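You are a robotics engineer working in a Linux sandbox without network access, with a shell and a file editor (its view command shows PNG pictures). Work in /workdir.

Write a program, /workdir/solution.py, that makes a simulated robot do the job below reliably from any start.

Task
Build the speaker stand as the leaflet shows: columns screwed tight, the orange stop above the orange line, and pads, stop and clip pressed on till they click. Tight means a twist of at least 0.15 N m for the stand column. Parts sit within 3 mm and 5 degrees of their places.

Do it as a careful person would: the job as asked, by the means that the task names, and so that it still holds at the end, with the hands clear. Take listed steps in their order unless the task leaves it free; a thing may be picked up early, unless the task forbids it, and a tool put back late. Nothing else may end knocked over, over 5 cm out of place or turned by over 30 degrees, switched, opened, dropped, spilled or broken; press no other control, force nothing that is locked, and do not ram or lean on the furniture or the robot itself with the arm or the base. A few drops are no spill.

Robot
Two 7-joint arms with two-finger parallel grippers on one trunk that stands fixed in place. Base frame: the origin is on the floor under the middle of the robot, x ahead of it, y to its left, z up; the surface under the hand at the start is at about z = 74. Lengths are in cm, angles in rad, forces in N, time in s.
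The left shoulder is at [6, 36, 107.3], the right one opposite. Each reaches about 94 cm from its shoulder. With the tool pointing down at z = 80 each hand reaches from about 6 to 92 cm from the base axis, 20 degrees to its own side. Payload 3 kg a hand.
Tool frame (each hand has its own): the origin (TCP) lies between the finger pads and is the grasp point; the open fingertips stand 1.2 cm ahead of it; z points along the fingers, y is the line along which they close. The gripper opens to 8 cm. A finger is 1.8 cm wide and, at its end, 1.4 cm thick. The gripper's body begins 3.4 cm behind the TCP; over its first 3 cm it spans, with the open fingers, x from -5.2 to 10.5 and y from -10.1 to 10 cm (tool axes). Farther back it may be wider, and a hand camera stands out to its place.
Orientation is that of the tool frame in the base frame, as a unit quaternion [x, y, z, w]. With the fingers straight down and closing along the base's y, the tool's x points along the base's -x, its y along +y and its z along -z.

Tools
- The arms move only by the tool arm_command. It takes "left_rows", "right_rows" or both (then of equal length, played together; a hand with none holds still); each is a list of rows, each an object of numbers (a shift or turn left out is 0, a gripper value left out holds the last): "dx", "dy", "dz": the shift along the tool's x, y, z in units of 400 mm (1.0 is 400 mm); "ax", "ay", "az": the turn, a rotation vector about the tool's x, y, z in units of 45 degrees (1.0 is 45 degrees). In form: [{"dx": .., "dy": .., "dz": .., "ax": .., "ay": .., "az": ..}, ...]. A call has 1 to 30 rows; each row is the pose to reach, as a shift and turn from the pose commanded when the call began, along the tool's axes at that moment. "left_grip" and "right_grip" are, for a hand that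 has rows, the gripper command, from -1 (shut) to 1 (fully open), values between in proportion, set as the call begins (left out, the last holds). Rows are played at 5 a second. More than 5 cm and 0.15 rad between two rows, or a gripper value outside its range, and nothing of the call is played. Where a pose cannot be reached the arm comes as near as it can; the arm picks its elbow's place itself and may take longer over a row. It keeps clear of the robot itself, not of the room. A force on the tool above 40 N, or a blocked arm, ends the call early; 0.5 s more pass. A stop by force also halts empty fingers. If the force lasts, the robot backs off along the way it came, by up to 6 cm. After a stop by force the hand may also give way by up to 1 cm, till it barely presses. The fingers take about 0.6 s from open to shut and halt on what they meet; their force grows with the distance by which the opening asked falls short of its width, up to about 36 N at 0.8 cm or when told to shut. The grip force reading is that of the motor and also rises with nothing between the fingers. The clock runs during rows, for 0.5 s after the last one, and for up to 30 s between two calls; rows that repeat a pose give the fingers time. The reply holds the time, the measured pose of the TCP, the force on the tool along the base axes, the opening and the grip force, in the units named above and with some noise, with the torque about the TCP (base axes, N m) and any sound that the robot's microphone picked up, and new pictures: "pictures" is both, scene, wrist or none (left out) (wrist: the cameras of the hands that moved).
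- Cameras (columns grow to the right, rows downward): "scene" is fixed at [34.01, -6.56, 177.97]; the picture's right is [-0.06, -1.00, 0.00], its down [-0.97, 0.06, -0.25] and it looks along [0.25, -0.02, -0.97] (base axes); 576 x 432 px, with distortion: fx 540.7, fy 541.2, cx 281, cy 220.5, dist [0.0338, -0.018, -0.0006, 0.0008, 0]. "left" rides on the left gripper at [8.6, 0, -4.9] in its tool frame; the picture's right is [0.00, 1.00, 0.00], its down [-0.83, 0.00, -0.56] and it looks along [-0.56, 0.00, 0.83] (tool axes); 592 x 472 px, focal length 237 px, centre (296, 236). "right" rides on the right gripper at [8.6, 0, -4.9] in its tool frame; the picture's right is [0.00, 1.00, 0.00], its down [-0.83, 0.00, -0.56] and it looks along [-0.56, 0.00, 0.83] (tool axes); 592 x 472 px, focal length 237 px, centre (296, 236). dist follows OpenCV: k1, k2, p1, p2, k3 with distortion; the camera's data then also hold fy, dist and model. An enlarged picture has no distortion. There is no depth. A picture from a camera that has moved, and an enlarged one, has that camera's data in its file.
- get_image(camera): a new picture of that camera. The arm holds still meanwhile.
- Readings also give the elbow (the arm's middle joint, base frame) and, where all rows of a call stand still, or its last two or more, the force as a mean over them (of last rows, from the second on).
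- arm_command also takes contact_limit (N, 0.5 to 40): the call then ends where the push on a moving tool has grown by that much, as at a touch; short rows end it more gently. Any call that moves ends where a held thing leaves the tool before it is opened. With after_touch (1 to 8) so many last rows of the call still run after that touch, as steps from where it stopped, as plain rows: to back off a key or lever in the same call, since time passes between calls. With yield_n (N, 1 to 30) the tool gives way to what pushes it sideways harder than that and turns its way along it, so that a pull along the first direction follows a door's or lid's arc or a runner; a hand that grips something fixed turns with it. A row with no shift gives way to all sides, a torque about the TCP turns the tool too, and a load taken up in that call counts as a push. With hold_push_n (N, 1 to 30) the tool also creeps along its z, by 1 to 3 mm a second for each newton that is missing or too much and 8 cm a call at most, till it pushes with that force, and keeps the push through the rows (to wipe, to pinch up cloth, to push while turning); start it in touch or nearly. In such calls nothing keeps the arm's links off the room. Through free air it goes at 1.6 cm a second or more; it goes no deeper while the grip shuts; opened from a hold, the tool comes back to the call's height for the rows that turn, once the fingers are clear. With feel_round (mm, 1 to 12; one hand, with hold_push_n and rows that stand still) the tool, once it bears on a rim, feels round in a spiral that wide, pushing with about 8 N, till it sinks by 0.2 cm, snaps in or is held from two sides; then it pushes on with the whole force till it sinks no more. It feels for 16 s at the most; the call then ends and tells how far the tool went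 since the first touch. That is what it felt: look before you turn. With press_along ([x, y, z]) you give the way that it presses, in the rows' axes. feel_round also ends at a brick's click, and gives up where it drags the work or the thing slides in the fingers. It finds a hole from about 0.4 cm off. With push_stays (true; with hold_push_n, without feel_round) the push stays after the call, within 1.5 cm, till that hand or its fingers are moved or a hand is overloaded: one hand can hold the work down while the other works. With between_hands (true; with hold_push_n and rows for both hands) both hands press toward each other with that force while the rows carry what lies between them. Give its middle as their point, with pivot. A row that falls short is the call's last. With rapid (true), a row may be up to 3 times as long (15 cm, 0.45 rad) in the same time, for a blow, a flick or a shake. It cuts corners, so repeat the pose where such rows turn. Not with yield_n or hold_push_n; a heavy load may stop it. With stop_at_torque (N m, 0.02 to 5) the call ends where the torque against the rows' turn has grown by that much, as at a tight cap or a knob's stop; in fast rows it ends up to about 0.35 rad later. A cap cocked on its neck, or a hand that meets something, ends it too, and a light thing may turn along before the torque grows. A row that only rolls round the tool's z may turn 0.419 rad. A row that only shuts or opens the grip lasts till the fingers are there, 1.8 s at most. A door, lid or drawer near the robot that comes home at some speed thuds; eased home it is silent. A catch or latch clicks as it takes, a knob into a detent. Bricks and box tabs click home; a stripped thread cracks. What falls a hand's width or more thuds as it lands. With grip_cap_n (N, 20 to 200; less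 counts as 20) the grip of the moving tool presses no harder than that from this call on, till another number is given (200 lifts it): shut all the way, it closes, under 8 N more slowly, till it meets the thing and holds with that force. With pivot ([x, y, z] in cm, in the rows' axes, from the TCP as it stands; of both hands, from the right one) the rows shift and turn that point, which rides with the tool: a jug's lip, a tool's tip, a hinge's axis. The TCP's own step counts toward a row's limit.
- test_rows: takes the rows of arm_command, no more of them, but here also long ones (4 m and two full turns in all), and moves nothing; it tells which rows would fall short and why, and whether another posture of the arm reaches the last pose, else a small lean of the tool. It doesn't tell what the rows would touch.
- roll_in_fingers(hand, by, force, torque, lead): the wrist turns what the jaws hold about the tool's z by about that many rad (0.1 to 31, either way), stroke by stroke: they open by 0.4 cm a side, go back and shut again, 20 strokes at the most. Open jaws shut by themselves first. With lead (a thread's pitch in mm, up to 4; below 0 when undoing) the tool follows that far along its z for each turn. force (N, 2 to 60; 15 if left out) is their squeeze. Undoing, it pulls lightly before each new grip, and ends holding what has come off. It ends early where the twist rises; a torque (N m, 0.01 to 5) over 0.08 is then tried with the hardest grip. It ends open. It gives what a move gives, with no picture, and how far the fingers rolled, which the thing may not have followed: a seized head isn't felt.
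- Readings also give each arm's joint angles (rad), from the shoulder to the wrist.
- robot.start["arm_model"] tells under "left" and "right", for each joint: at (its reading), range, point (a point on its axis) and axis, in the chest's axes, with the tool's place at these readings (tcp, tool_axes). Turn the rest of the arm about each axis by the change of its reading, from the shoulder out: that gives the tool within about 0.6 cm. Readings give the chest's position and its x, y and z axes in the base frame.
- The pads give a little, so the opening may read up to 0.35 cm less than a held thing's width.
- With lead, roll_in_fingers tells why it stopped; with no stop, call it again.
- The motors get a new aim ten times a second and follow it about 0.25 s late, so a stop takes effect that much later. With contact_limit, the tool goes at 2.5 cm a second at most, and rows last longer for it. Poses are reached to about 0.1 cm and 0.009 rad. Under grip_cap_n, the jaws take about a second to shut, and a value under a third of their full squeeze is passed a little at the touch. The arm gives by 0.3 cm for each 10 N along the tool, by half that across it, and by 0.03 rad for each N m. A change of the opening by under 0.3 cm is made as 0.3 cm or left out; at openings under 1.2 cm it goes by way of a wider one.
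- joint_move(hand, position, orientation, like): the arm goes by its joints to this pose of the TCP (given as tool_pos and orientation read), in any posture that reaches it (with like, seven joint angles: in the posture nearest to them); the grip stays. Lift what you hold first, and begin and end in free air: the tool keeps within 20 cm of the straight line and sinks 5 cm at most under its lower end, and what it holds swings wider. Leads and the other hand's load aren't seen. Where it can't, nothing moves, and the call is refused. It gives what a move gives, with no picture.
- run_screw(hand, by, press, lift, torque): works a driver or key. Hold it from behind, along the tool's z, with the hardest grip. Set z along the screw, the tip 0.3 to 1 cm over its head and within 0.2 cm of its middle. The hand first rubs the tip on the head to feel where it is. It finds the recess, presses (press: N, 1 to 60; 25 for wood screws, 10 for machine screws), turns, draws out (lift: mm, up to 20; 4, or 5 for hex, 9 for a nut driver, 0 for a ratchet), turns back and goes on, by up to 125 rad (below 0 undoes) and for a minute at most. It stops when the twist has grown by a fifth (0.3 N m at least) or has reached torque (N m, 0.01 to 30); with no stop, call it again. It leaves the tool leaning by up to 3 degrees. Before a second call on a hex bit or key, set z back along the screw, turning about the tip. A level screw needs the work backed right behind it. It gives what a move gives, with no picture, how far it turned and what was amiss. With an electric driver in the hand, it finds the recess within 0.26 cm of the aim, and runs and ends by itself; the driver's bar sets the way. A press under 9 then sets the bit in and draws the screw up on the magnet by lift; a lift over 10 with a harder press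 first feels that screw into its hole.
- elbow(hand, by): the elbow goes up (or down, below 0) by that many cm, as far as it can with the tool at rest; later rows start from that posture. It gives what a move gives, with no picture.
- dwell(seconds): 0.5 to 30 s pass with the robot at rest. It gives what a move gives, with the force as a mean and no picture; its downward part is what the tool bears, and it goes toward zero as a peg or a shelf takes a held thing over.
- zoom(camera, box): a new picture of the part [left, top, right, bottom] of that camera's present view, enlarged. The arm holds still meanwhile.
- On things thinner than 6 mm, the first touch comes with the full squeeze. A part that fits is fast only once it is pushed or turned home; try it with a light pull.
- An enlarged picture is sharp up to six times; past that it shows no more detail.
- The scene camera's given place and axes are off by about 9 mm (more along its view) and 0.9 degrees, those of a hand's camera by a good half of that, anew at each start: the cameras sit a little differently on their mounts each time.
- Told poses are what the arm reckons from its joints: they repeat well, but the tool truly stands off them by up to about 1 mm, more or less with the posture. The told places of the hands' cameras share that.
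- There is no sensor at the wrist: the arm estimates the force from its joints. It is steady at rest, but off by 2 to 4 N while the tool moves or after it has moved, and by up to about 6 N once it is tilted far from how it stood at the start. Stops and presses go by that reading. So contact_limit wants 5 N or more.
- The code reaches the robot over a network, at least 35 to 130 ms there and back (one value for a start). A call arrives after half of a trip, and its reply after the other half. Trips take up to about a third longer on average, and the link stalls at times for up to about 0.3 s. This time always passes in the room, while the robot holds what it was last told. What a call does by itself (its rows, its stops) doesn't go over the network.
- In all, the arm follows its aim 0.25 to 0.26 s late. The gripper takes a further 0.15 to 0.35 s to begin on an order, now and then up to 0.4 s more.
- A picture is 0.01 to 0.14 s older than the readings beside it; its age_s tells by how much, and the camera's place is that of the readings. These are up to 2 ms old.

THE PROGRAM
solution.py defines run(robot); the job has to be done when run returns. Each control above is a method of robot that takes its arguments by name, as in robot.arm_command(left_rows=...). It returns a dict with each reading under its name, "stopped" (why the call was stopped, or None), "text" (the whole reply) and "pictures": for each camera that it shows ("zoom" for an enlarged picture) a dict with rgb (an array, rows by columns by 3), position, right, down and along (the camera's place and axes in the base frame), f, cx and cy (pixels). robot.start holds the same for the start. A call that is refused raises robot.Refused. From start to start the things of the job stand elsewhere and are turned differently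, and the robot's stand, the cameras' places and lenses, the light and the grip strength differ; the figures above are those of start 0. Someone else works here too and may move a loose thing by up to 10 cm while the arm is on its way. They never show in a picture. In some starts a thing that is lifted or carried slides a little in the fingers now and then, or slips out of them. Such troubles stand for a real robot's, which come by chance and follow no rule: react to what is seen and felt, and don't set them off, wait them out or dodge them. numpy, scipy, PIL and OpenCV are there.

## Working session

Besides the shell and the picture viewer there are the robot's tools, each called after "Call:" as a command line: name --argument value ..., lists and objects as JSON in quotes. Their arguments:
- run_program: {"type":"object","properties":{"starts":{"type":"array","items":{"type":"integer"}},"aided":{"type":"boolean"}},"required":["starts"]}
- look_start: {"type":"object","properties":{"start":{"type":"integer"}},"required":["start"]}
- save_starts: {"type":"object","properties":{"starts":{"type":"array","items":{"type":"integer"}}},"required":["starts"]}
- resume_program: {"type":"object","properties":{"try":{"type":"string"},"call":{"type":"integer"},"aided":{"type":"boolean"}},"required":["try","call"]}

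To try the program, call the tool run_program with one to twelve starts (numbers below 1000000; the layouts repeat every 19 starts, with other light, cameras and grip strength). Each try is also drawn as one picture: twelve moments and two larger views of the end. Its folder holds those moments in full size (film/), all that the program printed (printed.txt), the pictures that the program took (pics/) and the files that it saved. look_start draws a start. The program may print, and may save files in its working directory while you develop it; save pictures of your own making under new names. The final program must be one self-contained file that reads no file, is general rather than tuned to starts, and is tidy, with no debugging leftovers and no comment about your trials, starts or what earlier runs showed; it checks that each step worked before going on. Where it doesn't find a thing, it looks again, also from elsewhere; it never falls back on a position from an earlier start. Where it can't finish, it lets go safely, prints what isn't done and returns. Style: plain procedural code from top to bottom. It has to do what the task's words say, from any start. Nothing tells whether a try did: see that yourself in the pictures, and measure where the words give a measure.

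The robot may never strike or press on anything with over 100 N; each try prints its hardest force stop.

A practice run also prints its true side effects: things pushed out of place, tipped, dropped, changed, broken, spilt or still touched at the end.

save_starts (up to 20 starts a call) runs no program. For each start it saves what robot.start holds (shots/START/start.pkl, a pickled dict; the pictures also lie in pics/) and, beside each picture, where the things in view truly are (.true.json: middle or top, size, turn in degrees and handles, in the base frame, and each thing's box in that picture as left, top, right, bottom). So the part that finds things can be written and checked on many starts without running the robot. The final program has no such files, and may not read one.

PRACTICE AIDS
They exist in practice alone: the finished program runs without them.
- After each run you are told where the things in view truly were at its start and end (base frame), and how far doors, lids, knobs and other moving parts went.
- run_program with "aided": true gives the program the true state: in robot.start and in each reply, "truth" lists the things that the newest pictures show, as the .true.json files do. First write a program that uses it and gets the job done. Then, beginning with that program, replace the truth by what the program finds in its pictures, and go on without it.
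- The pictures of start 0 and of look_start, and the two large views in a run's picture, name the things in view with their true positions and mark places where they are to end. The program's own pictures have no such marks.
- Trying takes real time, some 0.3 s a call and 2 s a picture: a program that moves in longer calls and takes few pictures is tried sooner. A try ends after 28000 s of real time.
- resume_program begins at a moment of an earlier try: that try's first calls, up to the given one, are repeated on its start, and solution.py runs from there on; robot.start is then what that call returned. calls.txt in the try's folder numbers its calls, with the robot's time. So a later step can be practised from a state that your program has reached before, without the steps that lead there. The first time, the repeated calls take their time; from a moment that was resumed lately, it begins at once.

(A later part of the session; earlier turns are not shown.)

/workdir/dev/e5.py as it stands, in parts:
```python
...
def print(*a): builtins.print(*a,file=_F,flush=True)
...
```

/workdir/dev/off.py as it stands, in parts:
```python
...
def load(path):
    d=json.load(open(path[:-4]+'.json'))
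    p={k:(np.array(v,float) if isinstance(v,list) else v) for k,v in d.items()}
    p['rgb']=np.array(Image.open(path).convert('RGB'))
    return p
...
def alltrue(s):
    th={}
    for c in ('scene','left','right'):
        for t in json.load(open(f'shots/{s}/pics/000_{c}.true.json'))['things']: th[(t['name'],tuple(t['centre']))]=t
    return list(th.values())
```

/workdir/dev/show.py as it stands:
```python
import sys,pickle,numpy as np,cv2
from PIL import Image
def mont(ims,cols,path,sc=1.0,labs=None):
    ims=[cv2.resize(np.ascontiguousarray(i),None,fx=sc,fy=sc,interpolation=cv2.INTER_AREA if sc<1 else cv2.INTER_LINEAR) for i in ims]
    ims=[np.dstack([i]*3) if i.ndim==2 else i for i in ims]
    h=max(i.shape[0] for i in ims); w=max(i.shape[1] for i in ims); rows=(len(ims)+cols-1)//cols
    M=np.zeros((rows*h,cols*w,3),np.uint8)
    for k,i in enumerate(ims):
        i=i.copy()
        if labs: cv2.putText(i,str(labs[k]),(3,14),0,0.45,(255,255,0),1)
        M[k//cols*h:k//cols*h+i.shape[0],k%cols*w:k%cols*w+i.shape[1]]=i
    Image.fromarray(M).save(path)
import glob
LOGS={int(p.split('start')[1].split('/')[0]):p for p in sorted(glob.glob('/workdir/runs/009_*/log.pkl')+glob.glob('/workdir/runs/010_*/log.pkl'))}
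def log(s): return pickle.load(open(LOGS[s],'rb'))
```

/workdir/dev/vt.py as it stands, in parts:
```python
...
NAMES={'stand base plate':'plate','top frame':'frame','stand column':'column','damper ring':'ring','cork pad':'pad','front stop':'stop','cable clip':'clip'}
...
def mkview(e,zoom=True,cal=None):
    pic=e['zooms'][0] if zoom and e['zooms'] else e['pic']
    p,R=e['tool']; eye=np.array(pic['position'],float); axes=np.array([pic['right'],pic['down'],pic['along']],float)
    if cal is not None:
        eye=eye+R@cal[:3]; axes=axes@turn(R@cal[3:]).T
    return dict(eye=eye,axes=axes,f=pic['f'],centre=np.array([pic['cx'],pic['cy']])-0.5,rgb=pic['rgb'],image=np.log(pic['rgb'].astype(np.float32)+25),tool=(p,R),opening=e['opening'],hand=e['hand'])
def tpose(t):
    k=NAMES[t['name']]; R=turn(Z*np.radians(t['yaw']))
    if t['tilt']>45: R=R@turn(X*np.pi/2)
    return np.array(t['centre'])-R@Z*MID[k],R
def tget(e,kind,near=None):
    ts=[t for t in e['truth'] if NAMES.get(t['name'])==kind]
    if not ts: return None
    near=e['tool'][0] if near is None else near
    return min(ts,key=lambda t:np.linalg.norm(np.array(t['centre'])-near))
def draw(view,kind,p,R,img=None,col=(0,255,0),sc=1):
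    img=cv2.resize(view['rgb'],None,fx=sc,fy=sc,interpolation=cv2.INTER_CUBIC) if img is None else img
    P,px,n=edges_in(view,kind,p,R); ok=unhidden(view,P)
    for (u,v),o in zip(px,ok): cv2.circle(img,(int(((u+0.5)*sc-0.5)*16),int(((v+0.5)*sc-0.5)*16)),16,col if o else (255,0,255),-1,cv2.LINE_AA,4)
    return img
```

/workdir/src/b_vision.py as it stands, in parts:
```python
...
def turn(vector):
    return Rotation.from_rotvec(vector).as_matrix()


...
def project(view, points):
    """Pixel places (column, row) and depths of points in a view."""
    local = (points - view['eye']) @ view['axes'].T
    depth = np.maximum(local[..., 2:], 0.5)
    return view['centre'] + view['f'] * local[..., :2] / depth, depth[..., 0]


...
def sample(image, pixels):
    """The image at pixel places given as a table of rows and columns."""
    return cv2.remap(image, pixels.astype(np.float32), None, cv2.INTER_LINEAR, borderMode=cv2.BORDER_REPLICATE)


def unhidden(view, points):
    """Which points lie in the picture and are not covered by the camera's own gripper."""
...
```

```bash
cd /workdir/dev; cat > t5.py <<'EOF'
from vt import *
CAL=pickle.load(open('/workdir/dev/cal.pkl','rb'))
ims=[]
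for s,hand in ((8,'left'),(8,'right'),(18,'left'),(9,'left')):
    for e in log(s):
        if e['tag']=='calib' and e['hand']==hand:
            v=mkview(e,True,CAL[s,hand]); t=tget(e,'plate'); p0,R=tpose(t)
            p,R,sh=fit(v,'plate',p0,R,[1,1,1,.02,.02,.05],0.5); ims.append(draw(v,'plate',p,R))
            print(s,hand,e['tool'][0],(p-p0).round(2),np.degrees(Rotation.from_matrix(R@tpose(t)[1].T).as_rotvec()).round(2),round(sh,2),(e['zooms'][0]['position']-e['pic']['position']).round(2),t['centre'],t['yaw'],e['zooms'][0]['age_s'])
mont(ims,5,'/workdir/pics/a.png',0.62)
EOF
python3 t5.py
```

```text
8 left [ 61.12 -12.14  94.52] [ 0.11  0.01 -0.02] [-0.15  0.1  -0.27] 0.87 [ 0.01 -0.01 -0.03] [67.0, -17.2, 75.1] -110.0 0.088
8 left [ 65.26 -12.42  89.69] [ 0.02  0.07 -0.01] [-0.19  0.15 -0.22] 0.88 [0.   0.01 0.  ] [67.0, -17.2, 75.1] -110.0 0.108
8 left [54.37 -6.25 88.49] [0.1  0.   0.01] [ 0.53  0.58 -0.2 ] 0.79 [ 0.02 -0.02 -0.02] [67.0, -17.2, 75.1] -110.0 0.118
8 left [ 62.1  -16.07  89.65] [ 0.03  0.01 -0.06] [ 0.22  0.05 -0.36] 0.89 [-0.04 -0.01  0.  ] [67.0, -17.2, 75.1] -110.0 0.115
8 left [ 60.95 -14.56  88.82] [ 0.07  0.08 -0.03] [-0.01  0.07 -0.23] 0.86 [0.01 0.   0.  ] [67.0, -17.2, 75.1] -110.0 0.108
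8 right [ 59.69 -19.54  94.58] [ 0.07 -0.01 -0.07] [ 0.15 -0.01 -1.07] 0.8 [-0.02  0.04 -0.02] [67.0, -17.2, 75.1] -110.0 0.099
8 right [ 64.89 -15.34  89.6 ] [ 0.01 -0.05  0.01] [-0.23  0.22 -1.08] 0.89 [-0.01 -0.01  0.  ] [67.0, -17.2, 75.1] -110.0 0.109
8 right [ 67.3  -17.15  88.58] [ 0.11 -0.02 -0.04] [-0.44 -0.12 -1.03] 0.89 [ 0.02  0.04 -0.01] [67.0, -17.2, 75.1] -110.0 0.097
8 right [ 66.3  -19.78  89.71] [ 0.02 -0.1  -0.05] [ 0.03 -0.04 -1.27] 0.89 [ 0.   -0.02  0.  ] [67.0, -17.2, 75.1] -110.0 0.107
8 right [ 61.57 -20.96  88.76] [ 0.1  -0.05 -0.02] [ 0.16 -0.02 -1.11] 0.82 [0.   0.01 0.  ] [67.0, -17.2, 75.1] -110.0 0.103
18 left [ 59.33 -15.39  94.5 ] [-0.05  0.02 -0.06] [0.34 0.65 0.39] 0.8 [-0.04 -0.02 -0.01] [64.9, -20.8, 75.1] -98.0 0.048
18 left [ 62.58 -15.28  89.75] [-0.03 -0.03 -0.07] [0.55 0.04 0.45] 0.83 [-0.01  0.01 -0.01] [64.9, -20.8, 75.1] -98.0 0.03
18 left [52.19 -8.55 88.48] [ 0.09 -0.11 -0.1 ] [-0.89 -1.1   0.41] 0.75 [ 0.01  0.   -0.02] [64.9, -20.8, 75.1] -98.0 0.055
18 left [ 59.38 -18.69  89.7 ] [ 0.01  0.03 -0.06] [-0.15  0.67  0.43] 0.84 [-0.02  0.   -0.03] [64.9, -20.8, 75.1] -98.0 0.047
18 left [ 58.99 -17.81  88.85] [-0.02  0.02  0.  ] [0.27 0.77 0.44] 0.8 [ 0.   -0.01 -0.01] [64.9, -20.8, 75.1] -98.0 0.031
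9 left [ 64.5  -14.44  94.57] [ 0.15  0.03 -0.05] [-0.09  0.36 -0.68] 0.93 [-0.01  0.    0.  ] [70.3, -19.7, 75.1] -85.0 0.034
9 left [ 65.31 -12.46  89.59] [ 0.18 -0.02 -0.06] [ 0.22  0.13 -0.62] 0.86 [ 0.   -0.01  0.  ] [70.3, -19.7, 75.1] -85.0 0.036
9 left [54.78 -6.17 88.47] [ 0.32 -0.01 -0.22] [ 1.32 -0.91  0.35] 0.71 [ 0.   -0.01  0.  ] [70.3, -19.7, 75.1] -85.0 0.023
9 left [ 62.25 -15.95  89.61] [0.17 0.04 0.01] [-0.46  0.26 -0.67] 0.85 [0.01 0.01 0.03] [70.3, -19.7, 75.1] -85.0 0.021
9 left [ 64.19 -17.13  88.98] [0.2  0.08 0.02] [-0.11  0.34 -0.67] 0.86 [ 0.   -0.01 -0.01] [70.3, -19.7, 75.1] -85.0 0.025
```

View /workdir/pics/a.png

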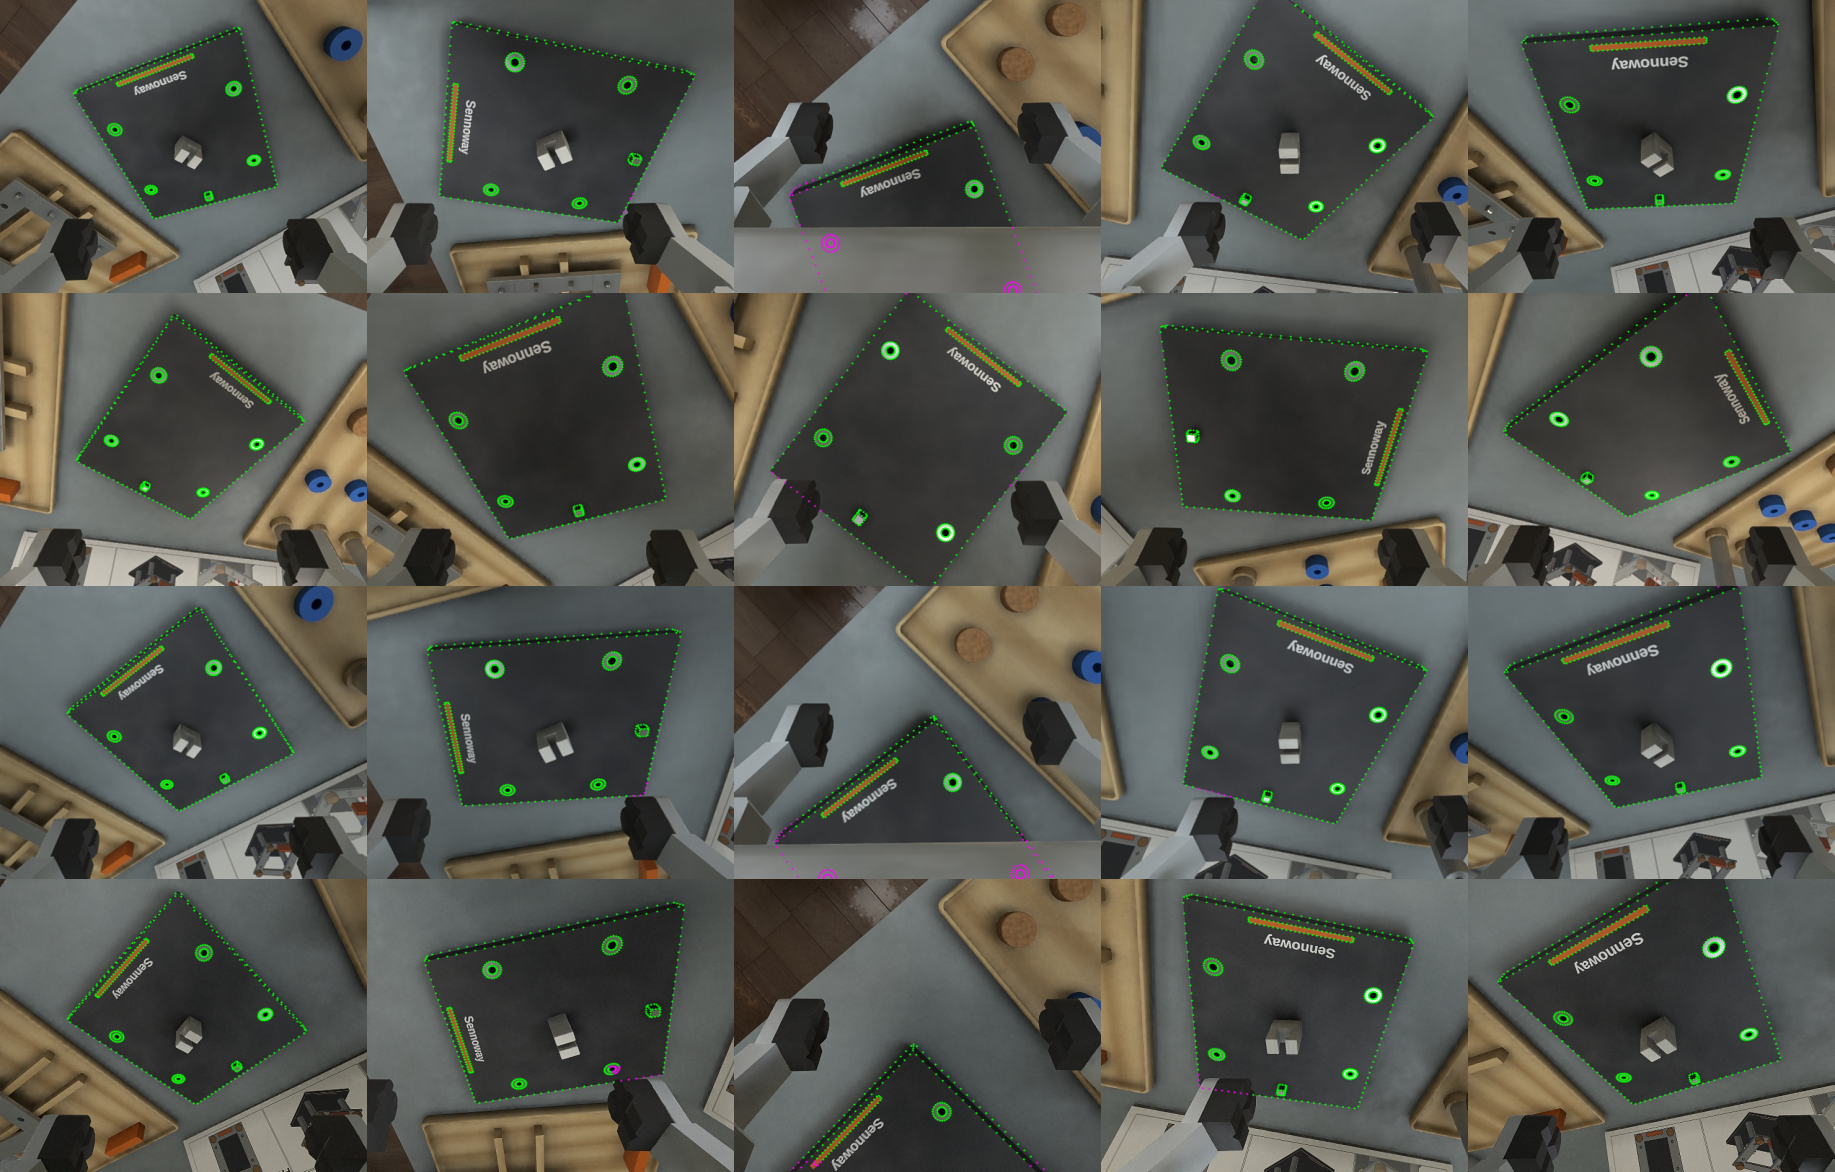

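```bash
cd /workdir/dev; cat > t6.py <<'EOF'
from vt import *
CAL=pickle.load(open('/workdir/dev/cal.pkl','rb'))
TOP={'pad':[0,0,1.4],'ring':[.9,0,1.4],'stop':[0,0,2.6],'frame':[6.76,0,.6],'plate':[0,0,0]}
def ortho(v,z,x0,x1,y0,y1,ppc):
    xs=np.arange(x1,x0,-1/ppc); ys=np.arange(y1,y0,-1/ppc); Xg,Yg=np.meshgrid(xs,ys,indexing='ij'); P=np.stack([Xg,Yg,0*Xg+z],-1)
    return sample(v['rgb'],project(v,P)[0])*unhidden(v,P)[...,None].astype(np.uint8)
ims=[]
for s in LOGS:
    L=log(s); T=L[2]['truth']; row=[]
    for e in L[:2]:
        v=mkview(e,False,CAL[s,e['hand']]); img=cv2.GaussianBlur(v['rgb'].astype(np.float32),(3,3),0.8)
        def col(P):
            c=sample(img,project(v,np.array([[P]],float))[0])[0,0]; l=np.log(c+10); return f'{c[1]:3.0f} {l[0]-l[1]:+.2f} {l[1]-l[2]:+.2f}'
        g=lambda k:tpose([t for t in T if NAMES.get(t['name'])==k][0])
        o={}
        for k in (('pad','ring','plate') if e['hand']=='left' else ('stop','frame')): p,R=g(k); o[k]=col(p+R@TOP[k])
        if e['hand']=='left': p,R=g('pad'); o['wood']=col(p+[4,0,0]); 
        else: p,R=g('clip'); o['clip']=col(p+R@[0,.8,.6] if R[2,2]<.5 else p+R@[.9,0,2.8])
        p,R=g('plate'); o['table']=col([p[0]-13,p[1],74]) 
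        row.append(' | '.join(f'{k} {x}' for k,x in o.items()))
    print(s,*row,sep='\n   ')
    v=mkview(L[1],False,CAL[s,'right']); ims.append(ortho(v,75,30,105,-85,5,5))
mont(ims,4,'/workdir/pics/a.png',1,list(LOGS))
import off
os=__import__('os'); os.chdir('/workdir')
for s in range(19):
    T=off.alltrue(s); print(s,[(t['name'],t['centre'],t['size'],t['yaw'],t['tilt'],t['foot_top_z']) for t in T if t['name'] not in NAMES][:2])
EOF
python3 t6.py | cut -c1-190
```

```text
13
   pad 138 +0.21 +0.32 | ring 115 -0.48 -0.52 | plate  68 -0.06 -0.03 | wood 171 +0.10 +0.29 | table 155 -0.09 -0.03
   stop  81 +0.55 +0.50 | frame 130 -0.02 +0.01 | clip 195 -0.00 +0.06 | table 133 -0.06 +0.01
8
   pad 114 +0.25 +0.36 | ring  92 -0.47 -0.50 | plate  50 -0.02 -0.01 | wood 135 +0.15 +0.33 | table 131 -0.06 -0.00
   stop  73 +0.63 +0.66 | frame 120 -0.00 +0.04 | clip 139 +0.01 +0.06 | table 134 -0.03 +0.02
18
   pad 111 +0.23 +0.36 | ring  95 -0.44 -0.49 | plate  46 -0.03 -0.02 | wood 139 +0.13 +0.29 | table 116 -0.07 -0.02
   stop  78 +0.57 +0.63 | frame  99 -0.04 -0.00 | clip 184 -0.03 +0.04 | table 111 -0.07 -0.02
2
   pad 103 +0.22 +0.35 | ring  90 -0.46 -0.49 | plate  54 -0.06 -0.03 | wood 133 +0.11 +0.29 | table 126 -0.10 -0.02
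   stop  84 +0.57 +0.54 | frame 116 -0.01 +0.03 | clip 190 +0.02 +0.07 | table 145 -0.04 +0.02
22
   pad  83 +0.27 +0.41 | ring  54 -0.47 -0.45 | plate  50 -0.01 +0.05 | wood  94 +0.19 +0.39 | table 118 -0.05 +0.06
   stop  74 +0.57 +0.60 | frame 130 -0.04 +0.03 | clip 108 -0.01 +0.13 | table 111 -0.07 +0.04
31
   pad 103 +0.24 +0.37 | ring  88 -0.49 -0.50 | plate  59 -0.04 -0.00 | wood 132 +0.12 +0.32 | table 127 -0.08 +0.00
   stop  79 +0.56 +0.63 | frame 122 -0.05 -0.02 | clip 193 -0.05 +0.03 | table 142 -0.11 -0.03
35
   pad  99 +0.21 +0.38 | ring  65 -0.47 -0.47 | plate  59 -0.07 +0.01 | wood 111 +0.13 +0.33 | table 134 -0.10 +0.01
   stop  86 +0.59 +0.55 | frame 149 -0.02 +0.02 | clip 152 +0.02 +0.12 | table 140 -0.05 +0.03
42
   pad 105 +0.26 +0.35 | ring  86 -0.37 -0.47 | plate  56 -0.02 -0.02 | wood 132 +0.14 +0.30 | table 139 -0.05 -0.01
   stop  74 +0.65 +0.68 | frame 117 +0.02 +0.06 | clip 173 +0.05 +0.09 | table 143 -0.01 +0.03
6
   pad 124 +0.26 +0.37 | ring 101 -0.45 -0.49 | plate  65 -0.03 -0.00 | wood 156 +0.14 +0.28 | table 152 -0.05 -0.01
   stop  73 +0.64 +0.62 | frame 113 +0.02 +0.01 | clip 158 +0.05 +0.06 | table 128 -0.02 -0.00
9
   pad 113 +0.25 +0.37 | ring  91 -0.49 -0.48 | plate  45 -0.01 +0.00 | wood 132 +0.16 +0.34 | table 118 -0.06 +0.01
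   stop  69 +0.55 +0.58 | frame 113 -0.07 -0.01 | clip 179 -0.03 +0.03 | table 130 -0.12 -0.04
0 []
1 []
2 []
3 []
4 []
5 []
6 []
7 []
8 []
9 []
10 []
11 []
12 []
13 []
14 []
15 []
16 []
17 []
18 []
```

View /workdir/pics/a.png

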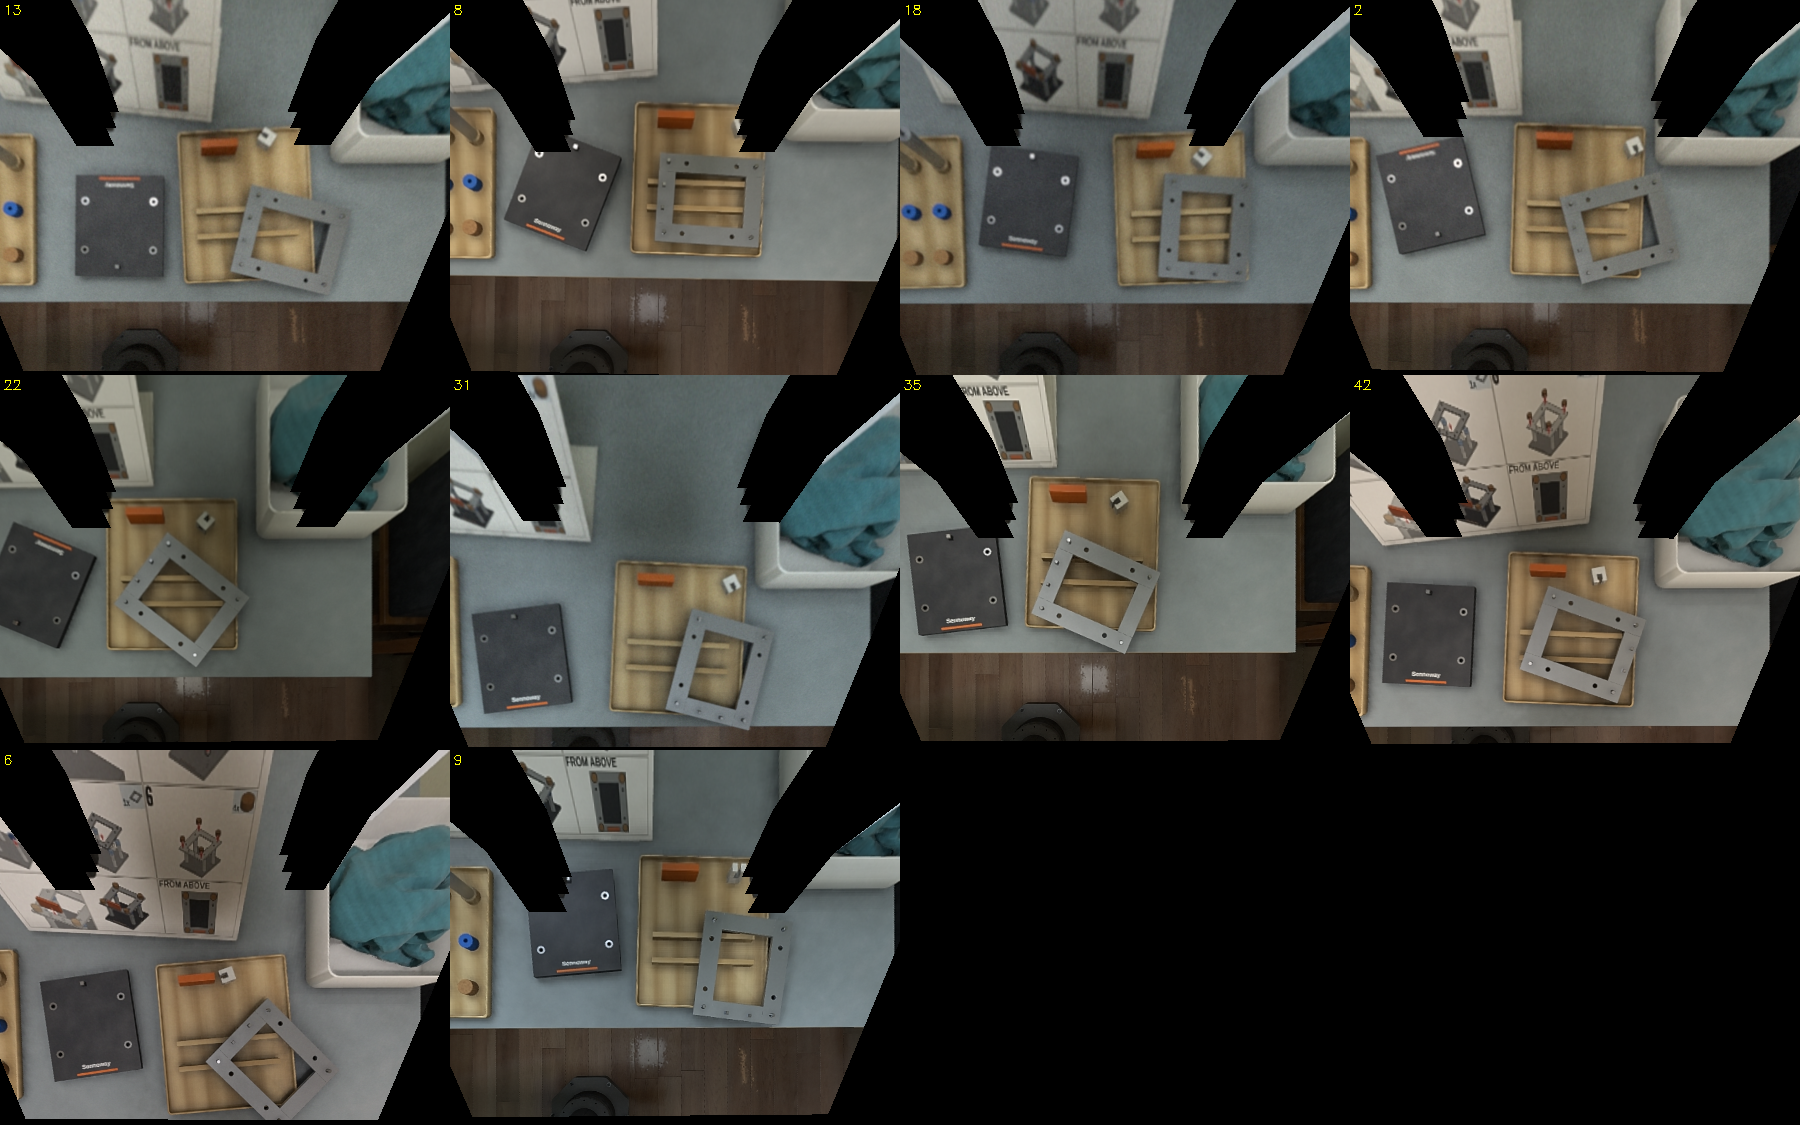

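```bash
cd /workdir/dev; cat > t7.py <<'EOF'
from vt import *
CAL=pickle.load(open('/workdir/dev/cal.pkl','rb'))
for s in LOGS:
    o={}
    for e in log(s):
        for t in e['truth'] or []:
            if t['name'] not in NAMES: o[t['name']]=t
    print(s,[{k:v for k,v in t.items() if k!='box'} for t in o.values()])
def ortho(v,z,x0,x1,y0,y1,ppc):
    xs=np.arange(x1,x0,-1/ppc); ys=np.arange(y1,y0,-1/ppc); Xg,Yg=np.meshgrid(xs,ys,indexing='ij'); P=np.stack([Xg,Yg,0*Xg+z],-1)
    im=sample(v['rgb'],project(v,P)[0])*unhidden(v,P)[...,None].astype(np.uint8)
    for x in range(x0,x1,5): im[int((x1-x)*ppc)-1,::4]=(255,255,0) if x%10 else (255,0,0)
    for y in range(y0,y1,5): im[::4,int((y1-y)*ppc)-1]=(255,255,0) if y%10 else (255,0,0)
    return im
ims=[];labs=[]
for s in (42,35):
    L=log(s)
    for i,e in enumerate(L):
        if e['tag'] in ('survey','pre top frame','post front stop') and e['hand']=='right' and (e['tag']!='pre top frame' or e['tool'][0][2]>90):
            v=mkview(e,False,CAL[s,'right'])
            for z in (84,): ims.append(ortho(v,z,50,110,-90,-30,9)); labs.append(f'{s} {e["tag"]} {z} eye {v["eye"].round()}')
mont(ims,3,'/workdir/pics/a.png',1,labs)
EOF
python3 t7.py | cut -c1-250
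```

```text
13 []
8 []
18 [{'name': 'column tray', 'centre': [62.5, 5.4, 74.7], 'size': [26.0, 30.0, 1.4], 'yaw': -88.0, 'tilt': 0, 'foot_top_z': [74.0, 75.4]}, {'name': 'speaker stand leaflet', 'centre': [93.0, -24.6, 87.3], 'size': [42.0, 19.3, 26.5], 'yaw': -94.0, 'tilt
2 [{'name': 'speaker stand leaflet', 'centre': [91.9, -8.1, 87.3], 'size': [42.0, 19.3, 26.5], 'yaw': -89.0, 'tilt': 0, 'foot_top_z': [74.0, 100.5]}, {'name': 'frame tray', 'centre': [65.3, -40.4, 74.9], 'size': [26.0, 30.0, 1.8], 'yaw': -91.0, 'tilt
22 []
31 []
35 [{'name': 'frame tray', 'centre': [69.1, -33.4, 74.9], 'size': [26.0, 30.0, 1.8], 'yaw': -92.0, 'tilt': 0, 'foot_top_z': [74.0, 75.8]}]
42 [{'name': 'column tray', 'centre': [52.4, 14.7, 74.7], 'size': [26.0, 30.0, 1.4], 'yaw': -92.0, 'tilt': 0, 'foot_top_z': [74.0, 75.4]}, {'name': 'frame tray', 'centre': [54.1, -39.2, 74.9], 'size': [26.0, 30.0, 1.8], 'yaw': -93.0, 'tilt': 0, 'foot
6 [{'name': 'column tray', 'centre': [49.7, 14.7, 74.7], 'size': [26.0, 30.0, 1.4], 'yaw': -88.0, 'tilt': 0, 'foot_top_z': [74.0, 75.4]}, {'name': 'frame tray', 'centre': [47.2, -40.3, 74.9], 'size': [26.0, 30.0, 1.8], 'yaw': -85.0, 'tilt': 0, 'foot_
9 []
```

View /workdir/pics/a.png

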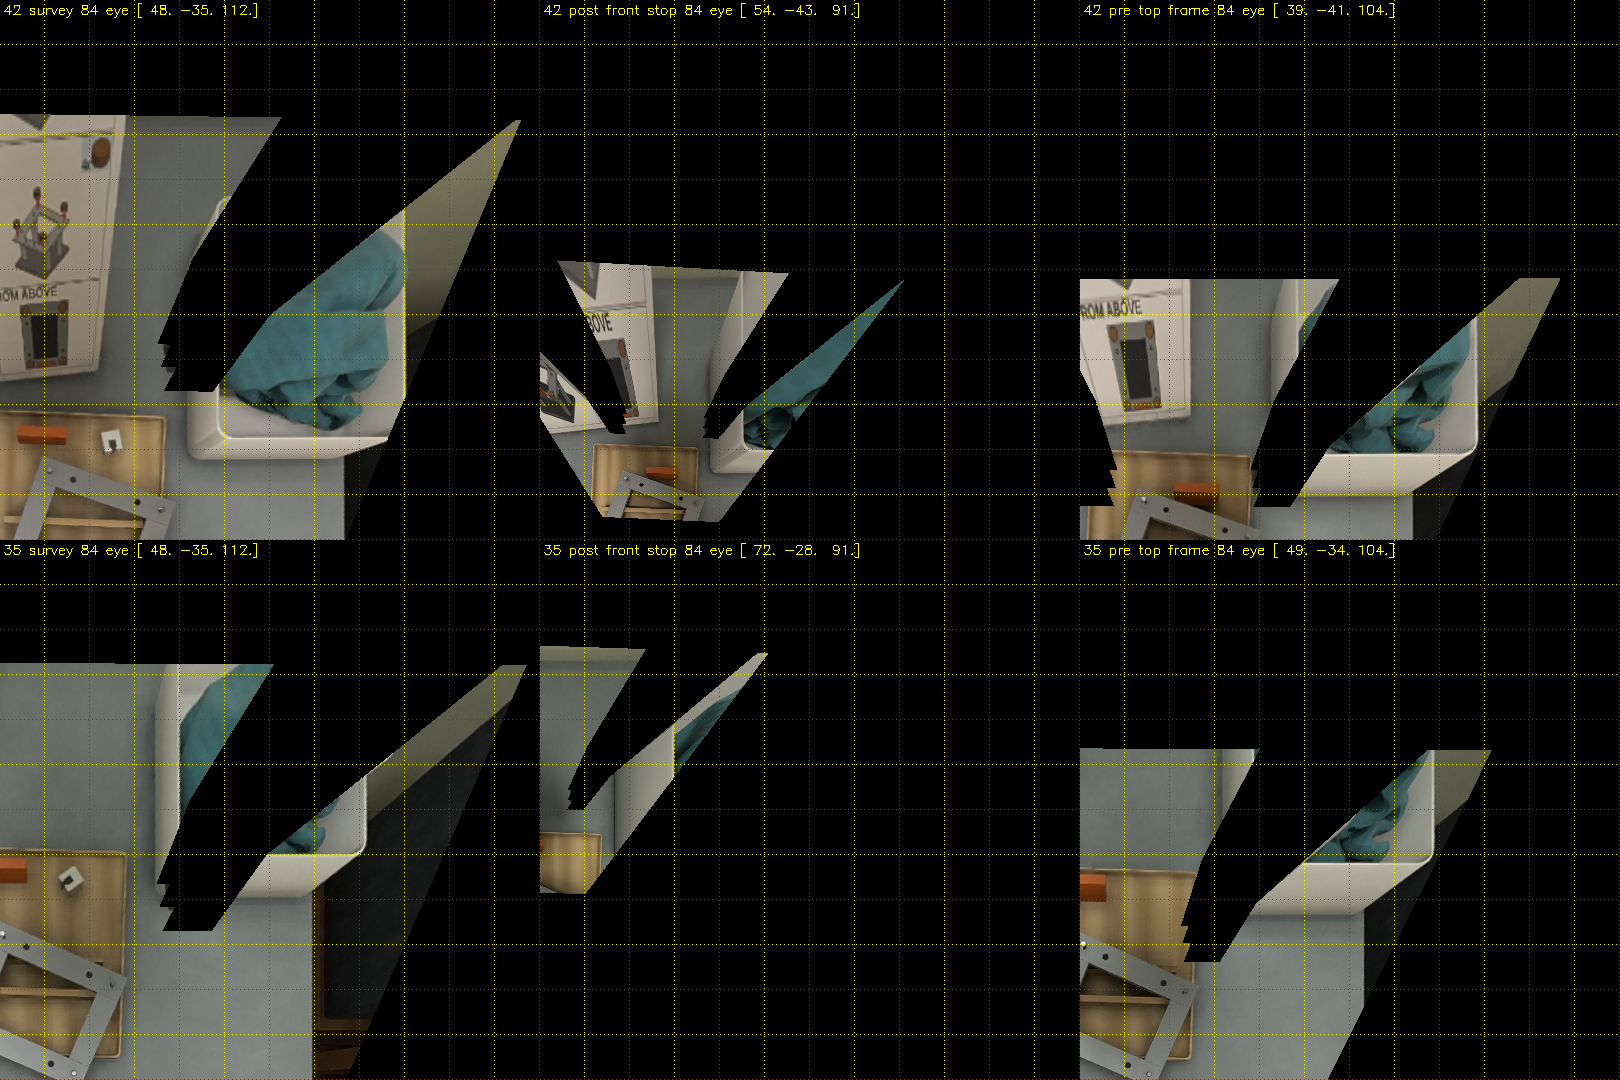

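```bash
cd /workdir; cat > dev/t8.py <<'EOF'
from vt import *
CAL=pickle.load(open('/workdir/dev/cal.pkl','rb'))
def ortho(v,p,R,w,h,ppc):
    xs=np.arange(-w/2,w/2,1/ppc); ys=np.arange(h/2,-h/2,-1/ppc); Xg,Yg=np.meshgrid(xs,ys); P=p+np.stack([Xg,Yg,0*Xg],-1)@R.T
    im=sample(v['rgb'],project(v,P)[0]); im=(255*(im/255)**0.7).astype(np.uint8)
    for x in range(-w//2+1,w//2):
        if x%5==0: im[::5,int((x+w/2)*ppc)]=(255,0,0)
    for y in range(-h//2+1,h//2):
        if y%5==0: im[int((h/2-y)*ppc),::5]=(255,0,0)
    return im
ims=[];labs=[]
L=log(42)
tl={t['name']:t for e in L for t in e['truth'] or []}
def P(n,z): t=tl[n]; return np.array(t['centre'][:2]+[z]),turn(Z*np.radians(t['yaw']))
ims.append(ortho(mkview(L[0],True,CAL[42,'left']),*P('column tray',75.4),32,36,18))
e=[e for e in L if e['tag']=='held top frame'][2]
ims.append(ortho(mkview(L[1],True,CAL[42,'right']),*P('frame tray',75.8),32,36,18))
L=log(2); t=[t for e in L for t in e['truth'] or [] if 'leaflet' in t['name']][0]; print(t)
R=turn(Z*np.radians(t['yaw'])); p=np.array(t['centre'][:2]+[74])+R@[0,-9.65,0]; R=R@turn(X*np.radians(62))
ims.append(ortho(mkview(L[3],False,CAL[2,'right']),p+R@[0,15,0],R,48,36,14))
mont(ims,3,'/workdir/pics/a.png',1)
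EOF
cd dev; python3 t8.py
```

```text
{'name': 'speaker stand leaflet', 'centre': [91.9, -8.1, 87.3], 'size': [42.0, 19.3, 26.5], 'yaw': -89.0, 'tilt': 0, 'foot_top_z': [74.0, 100.5]}
```

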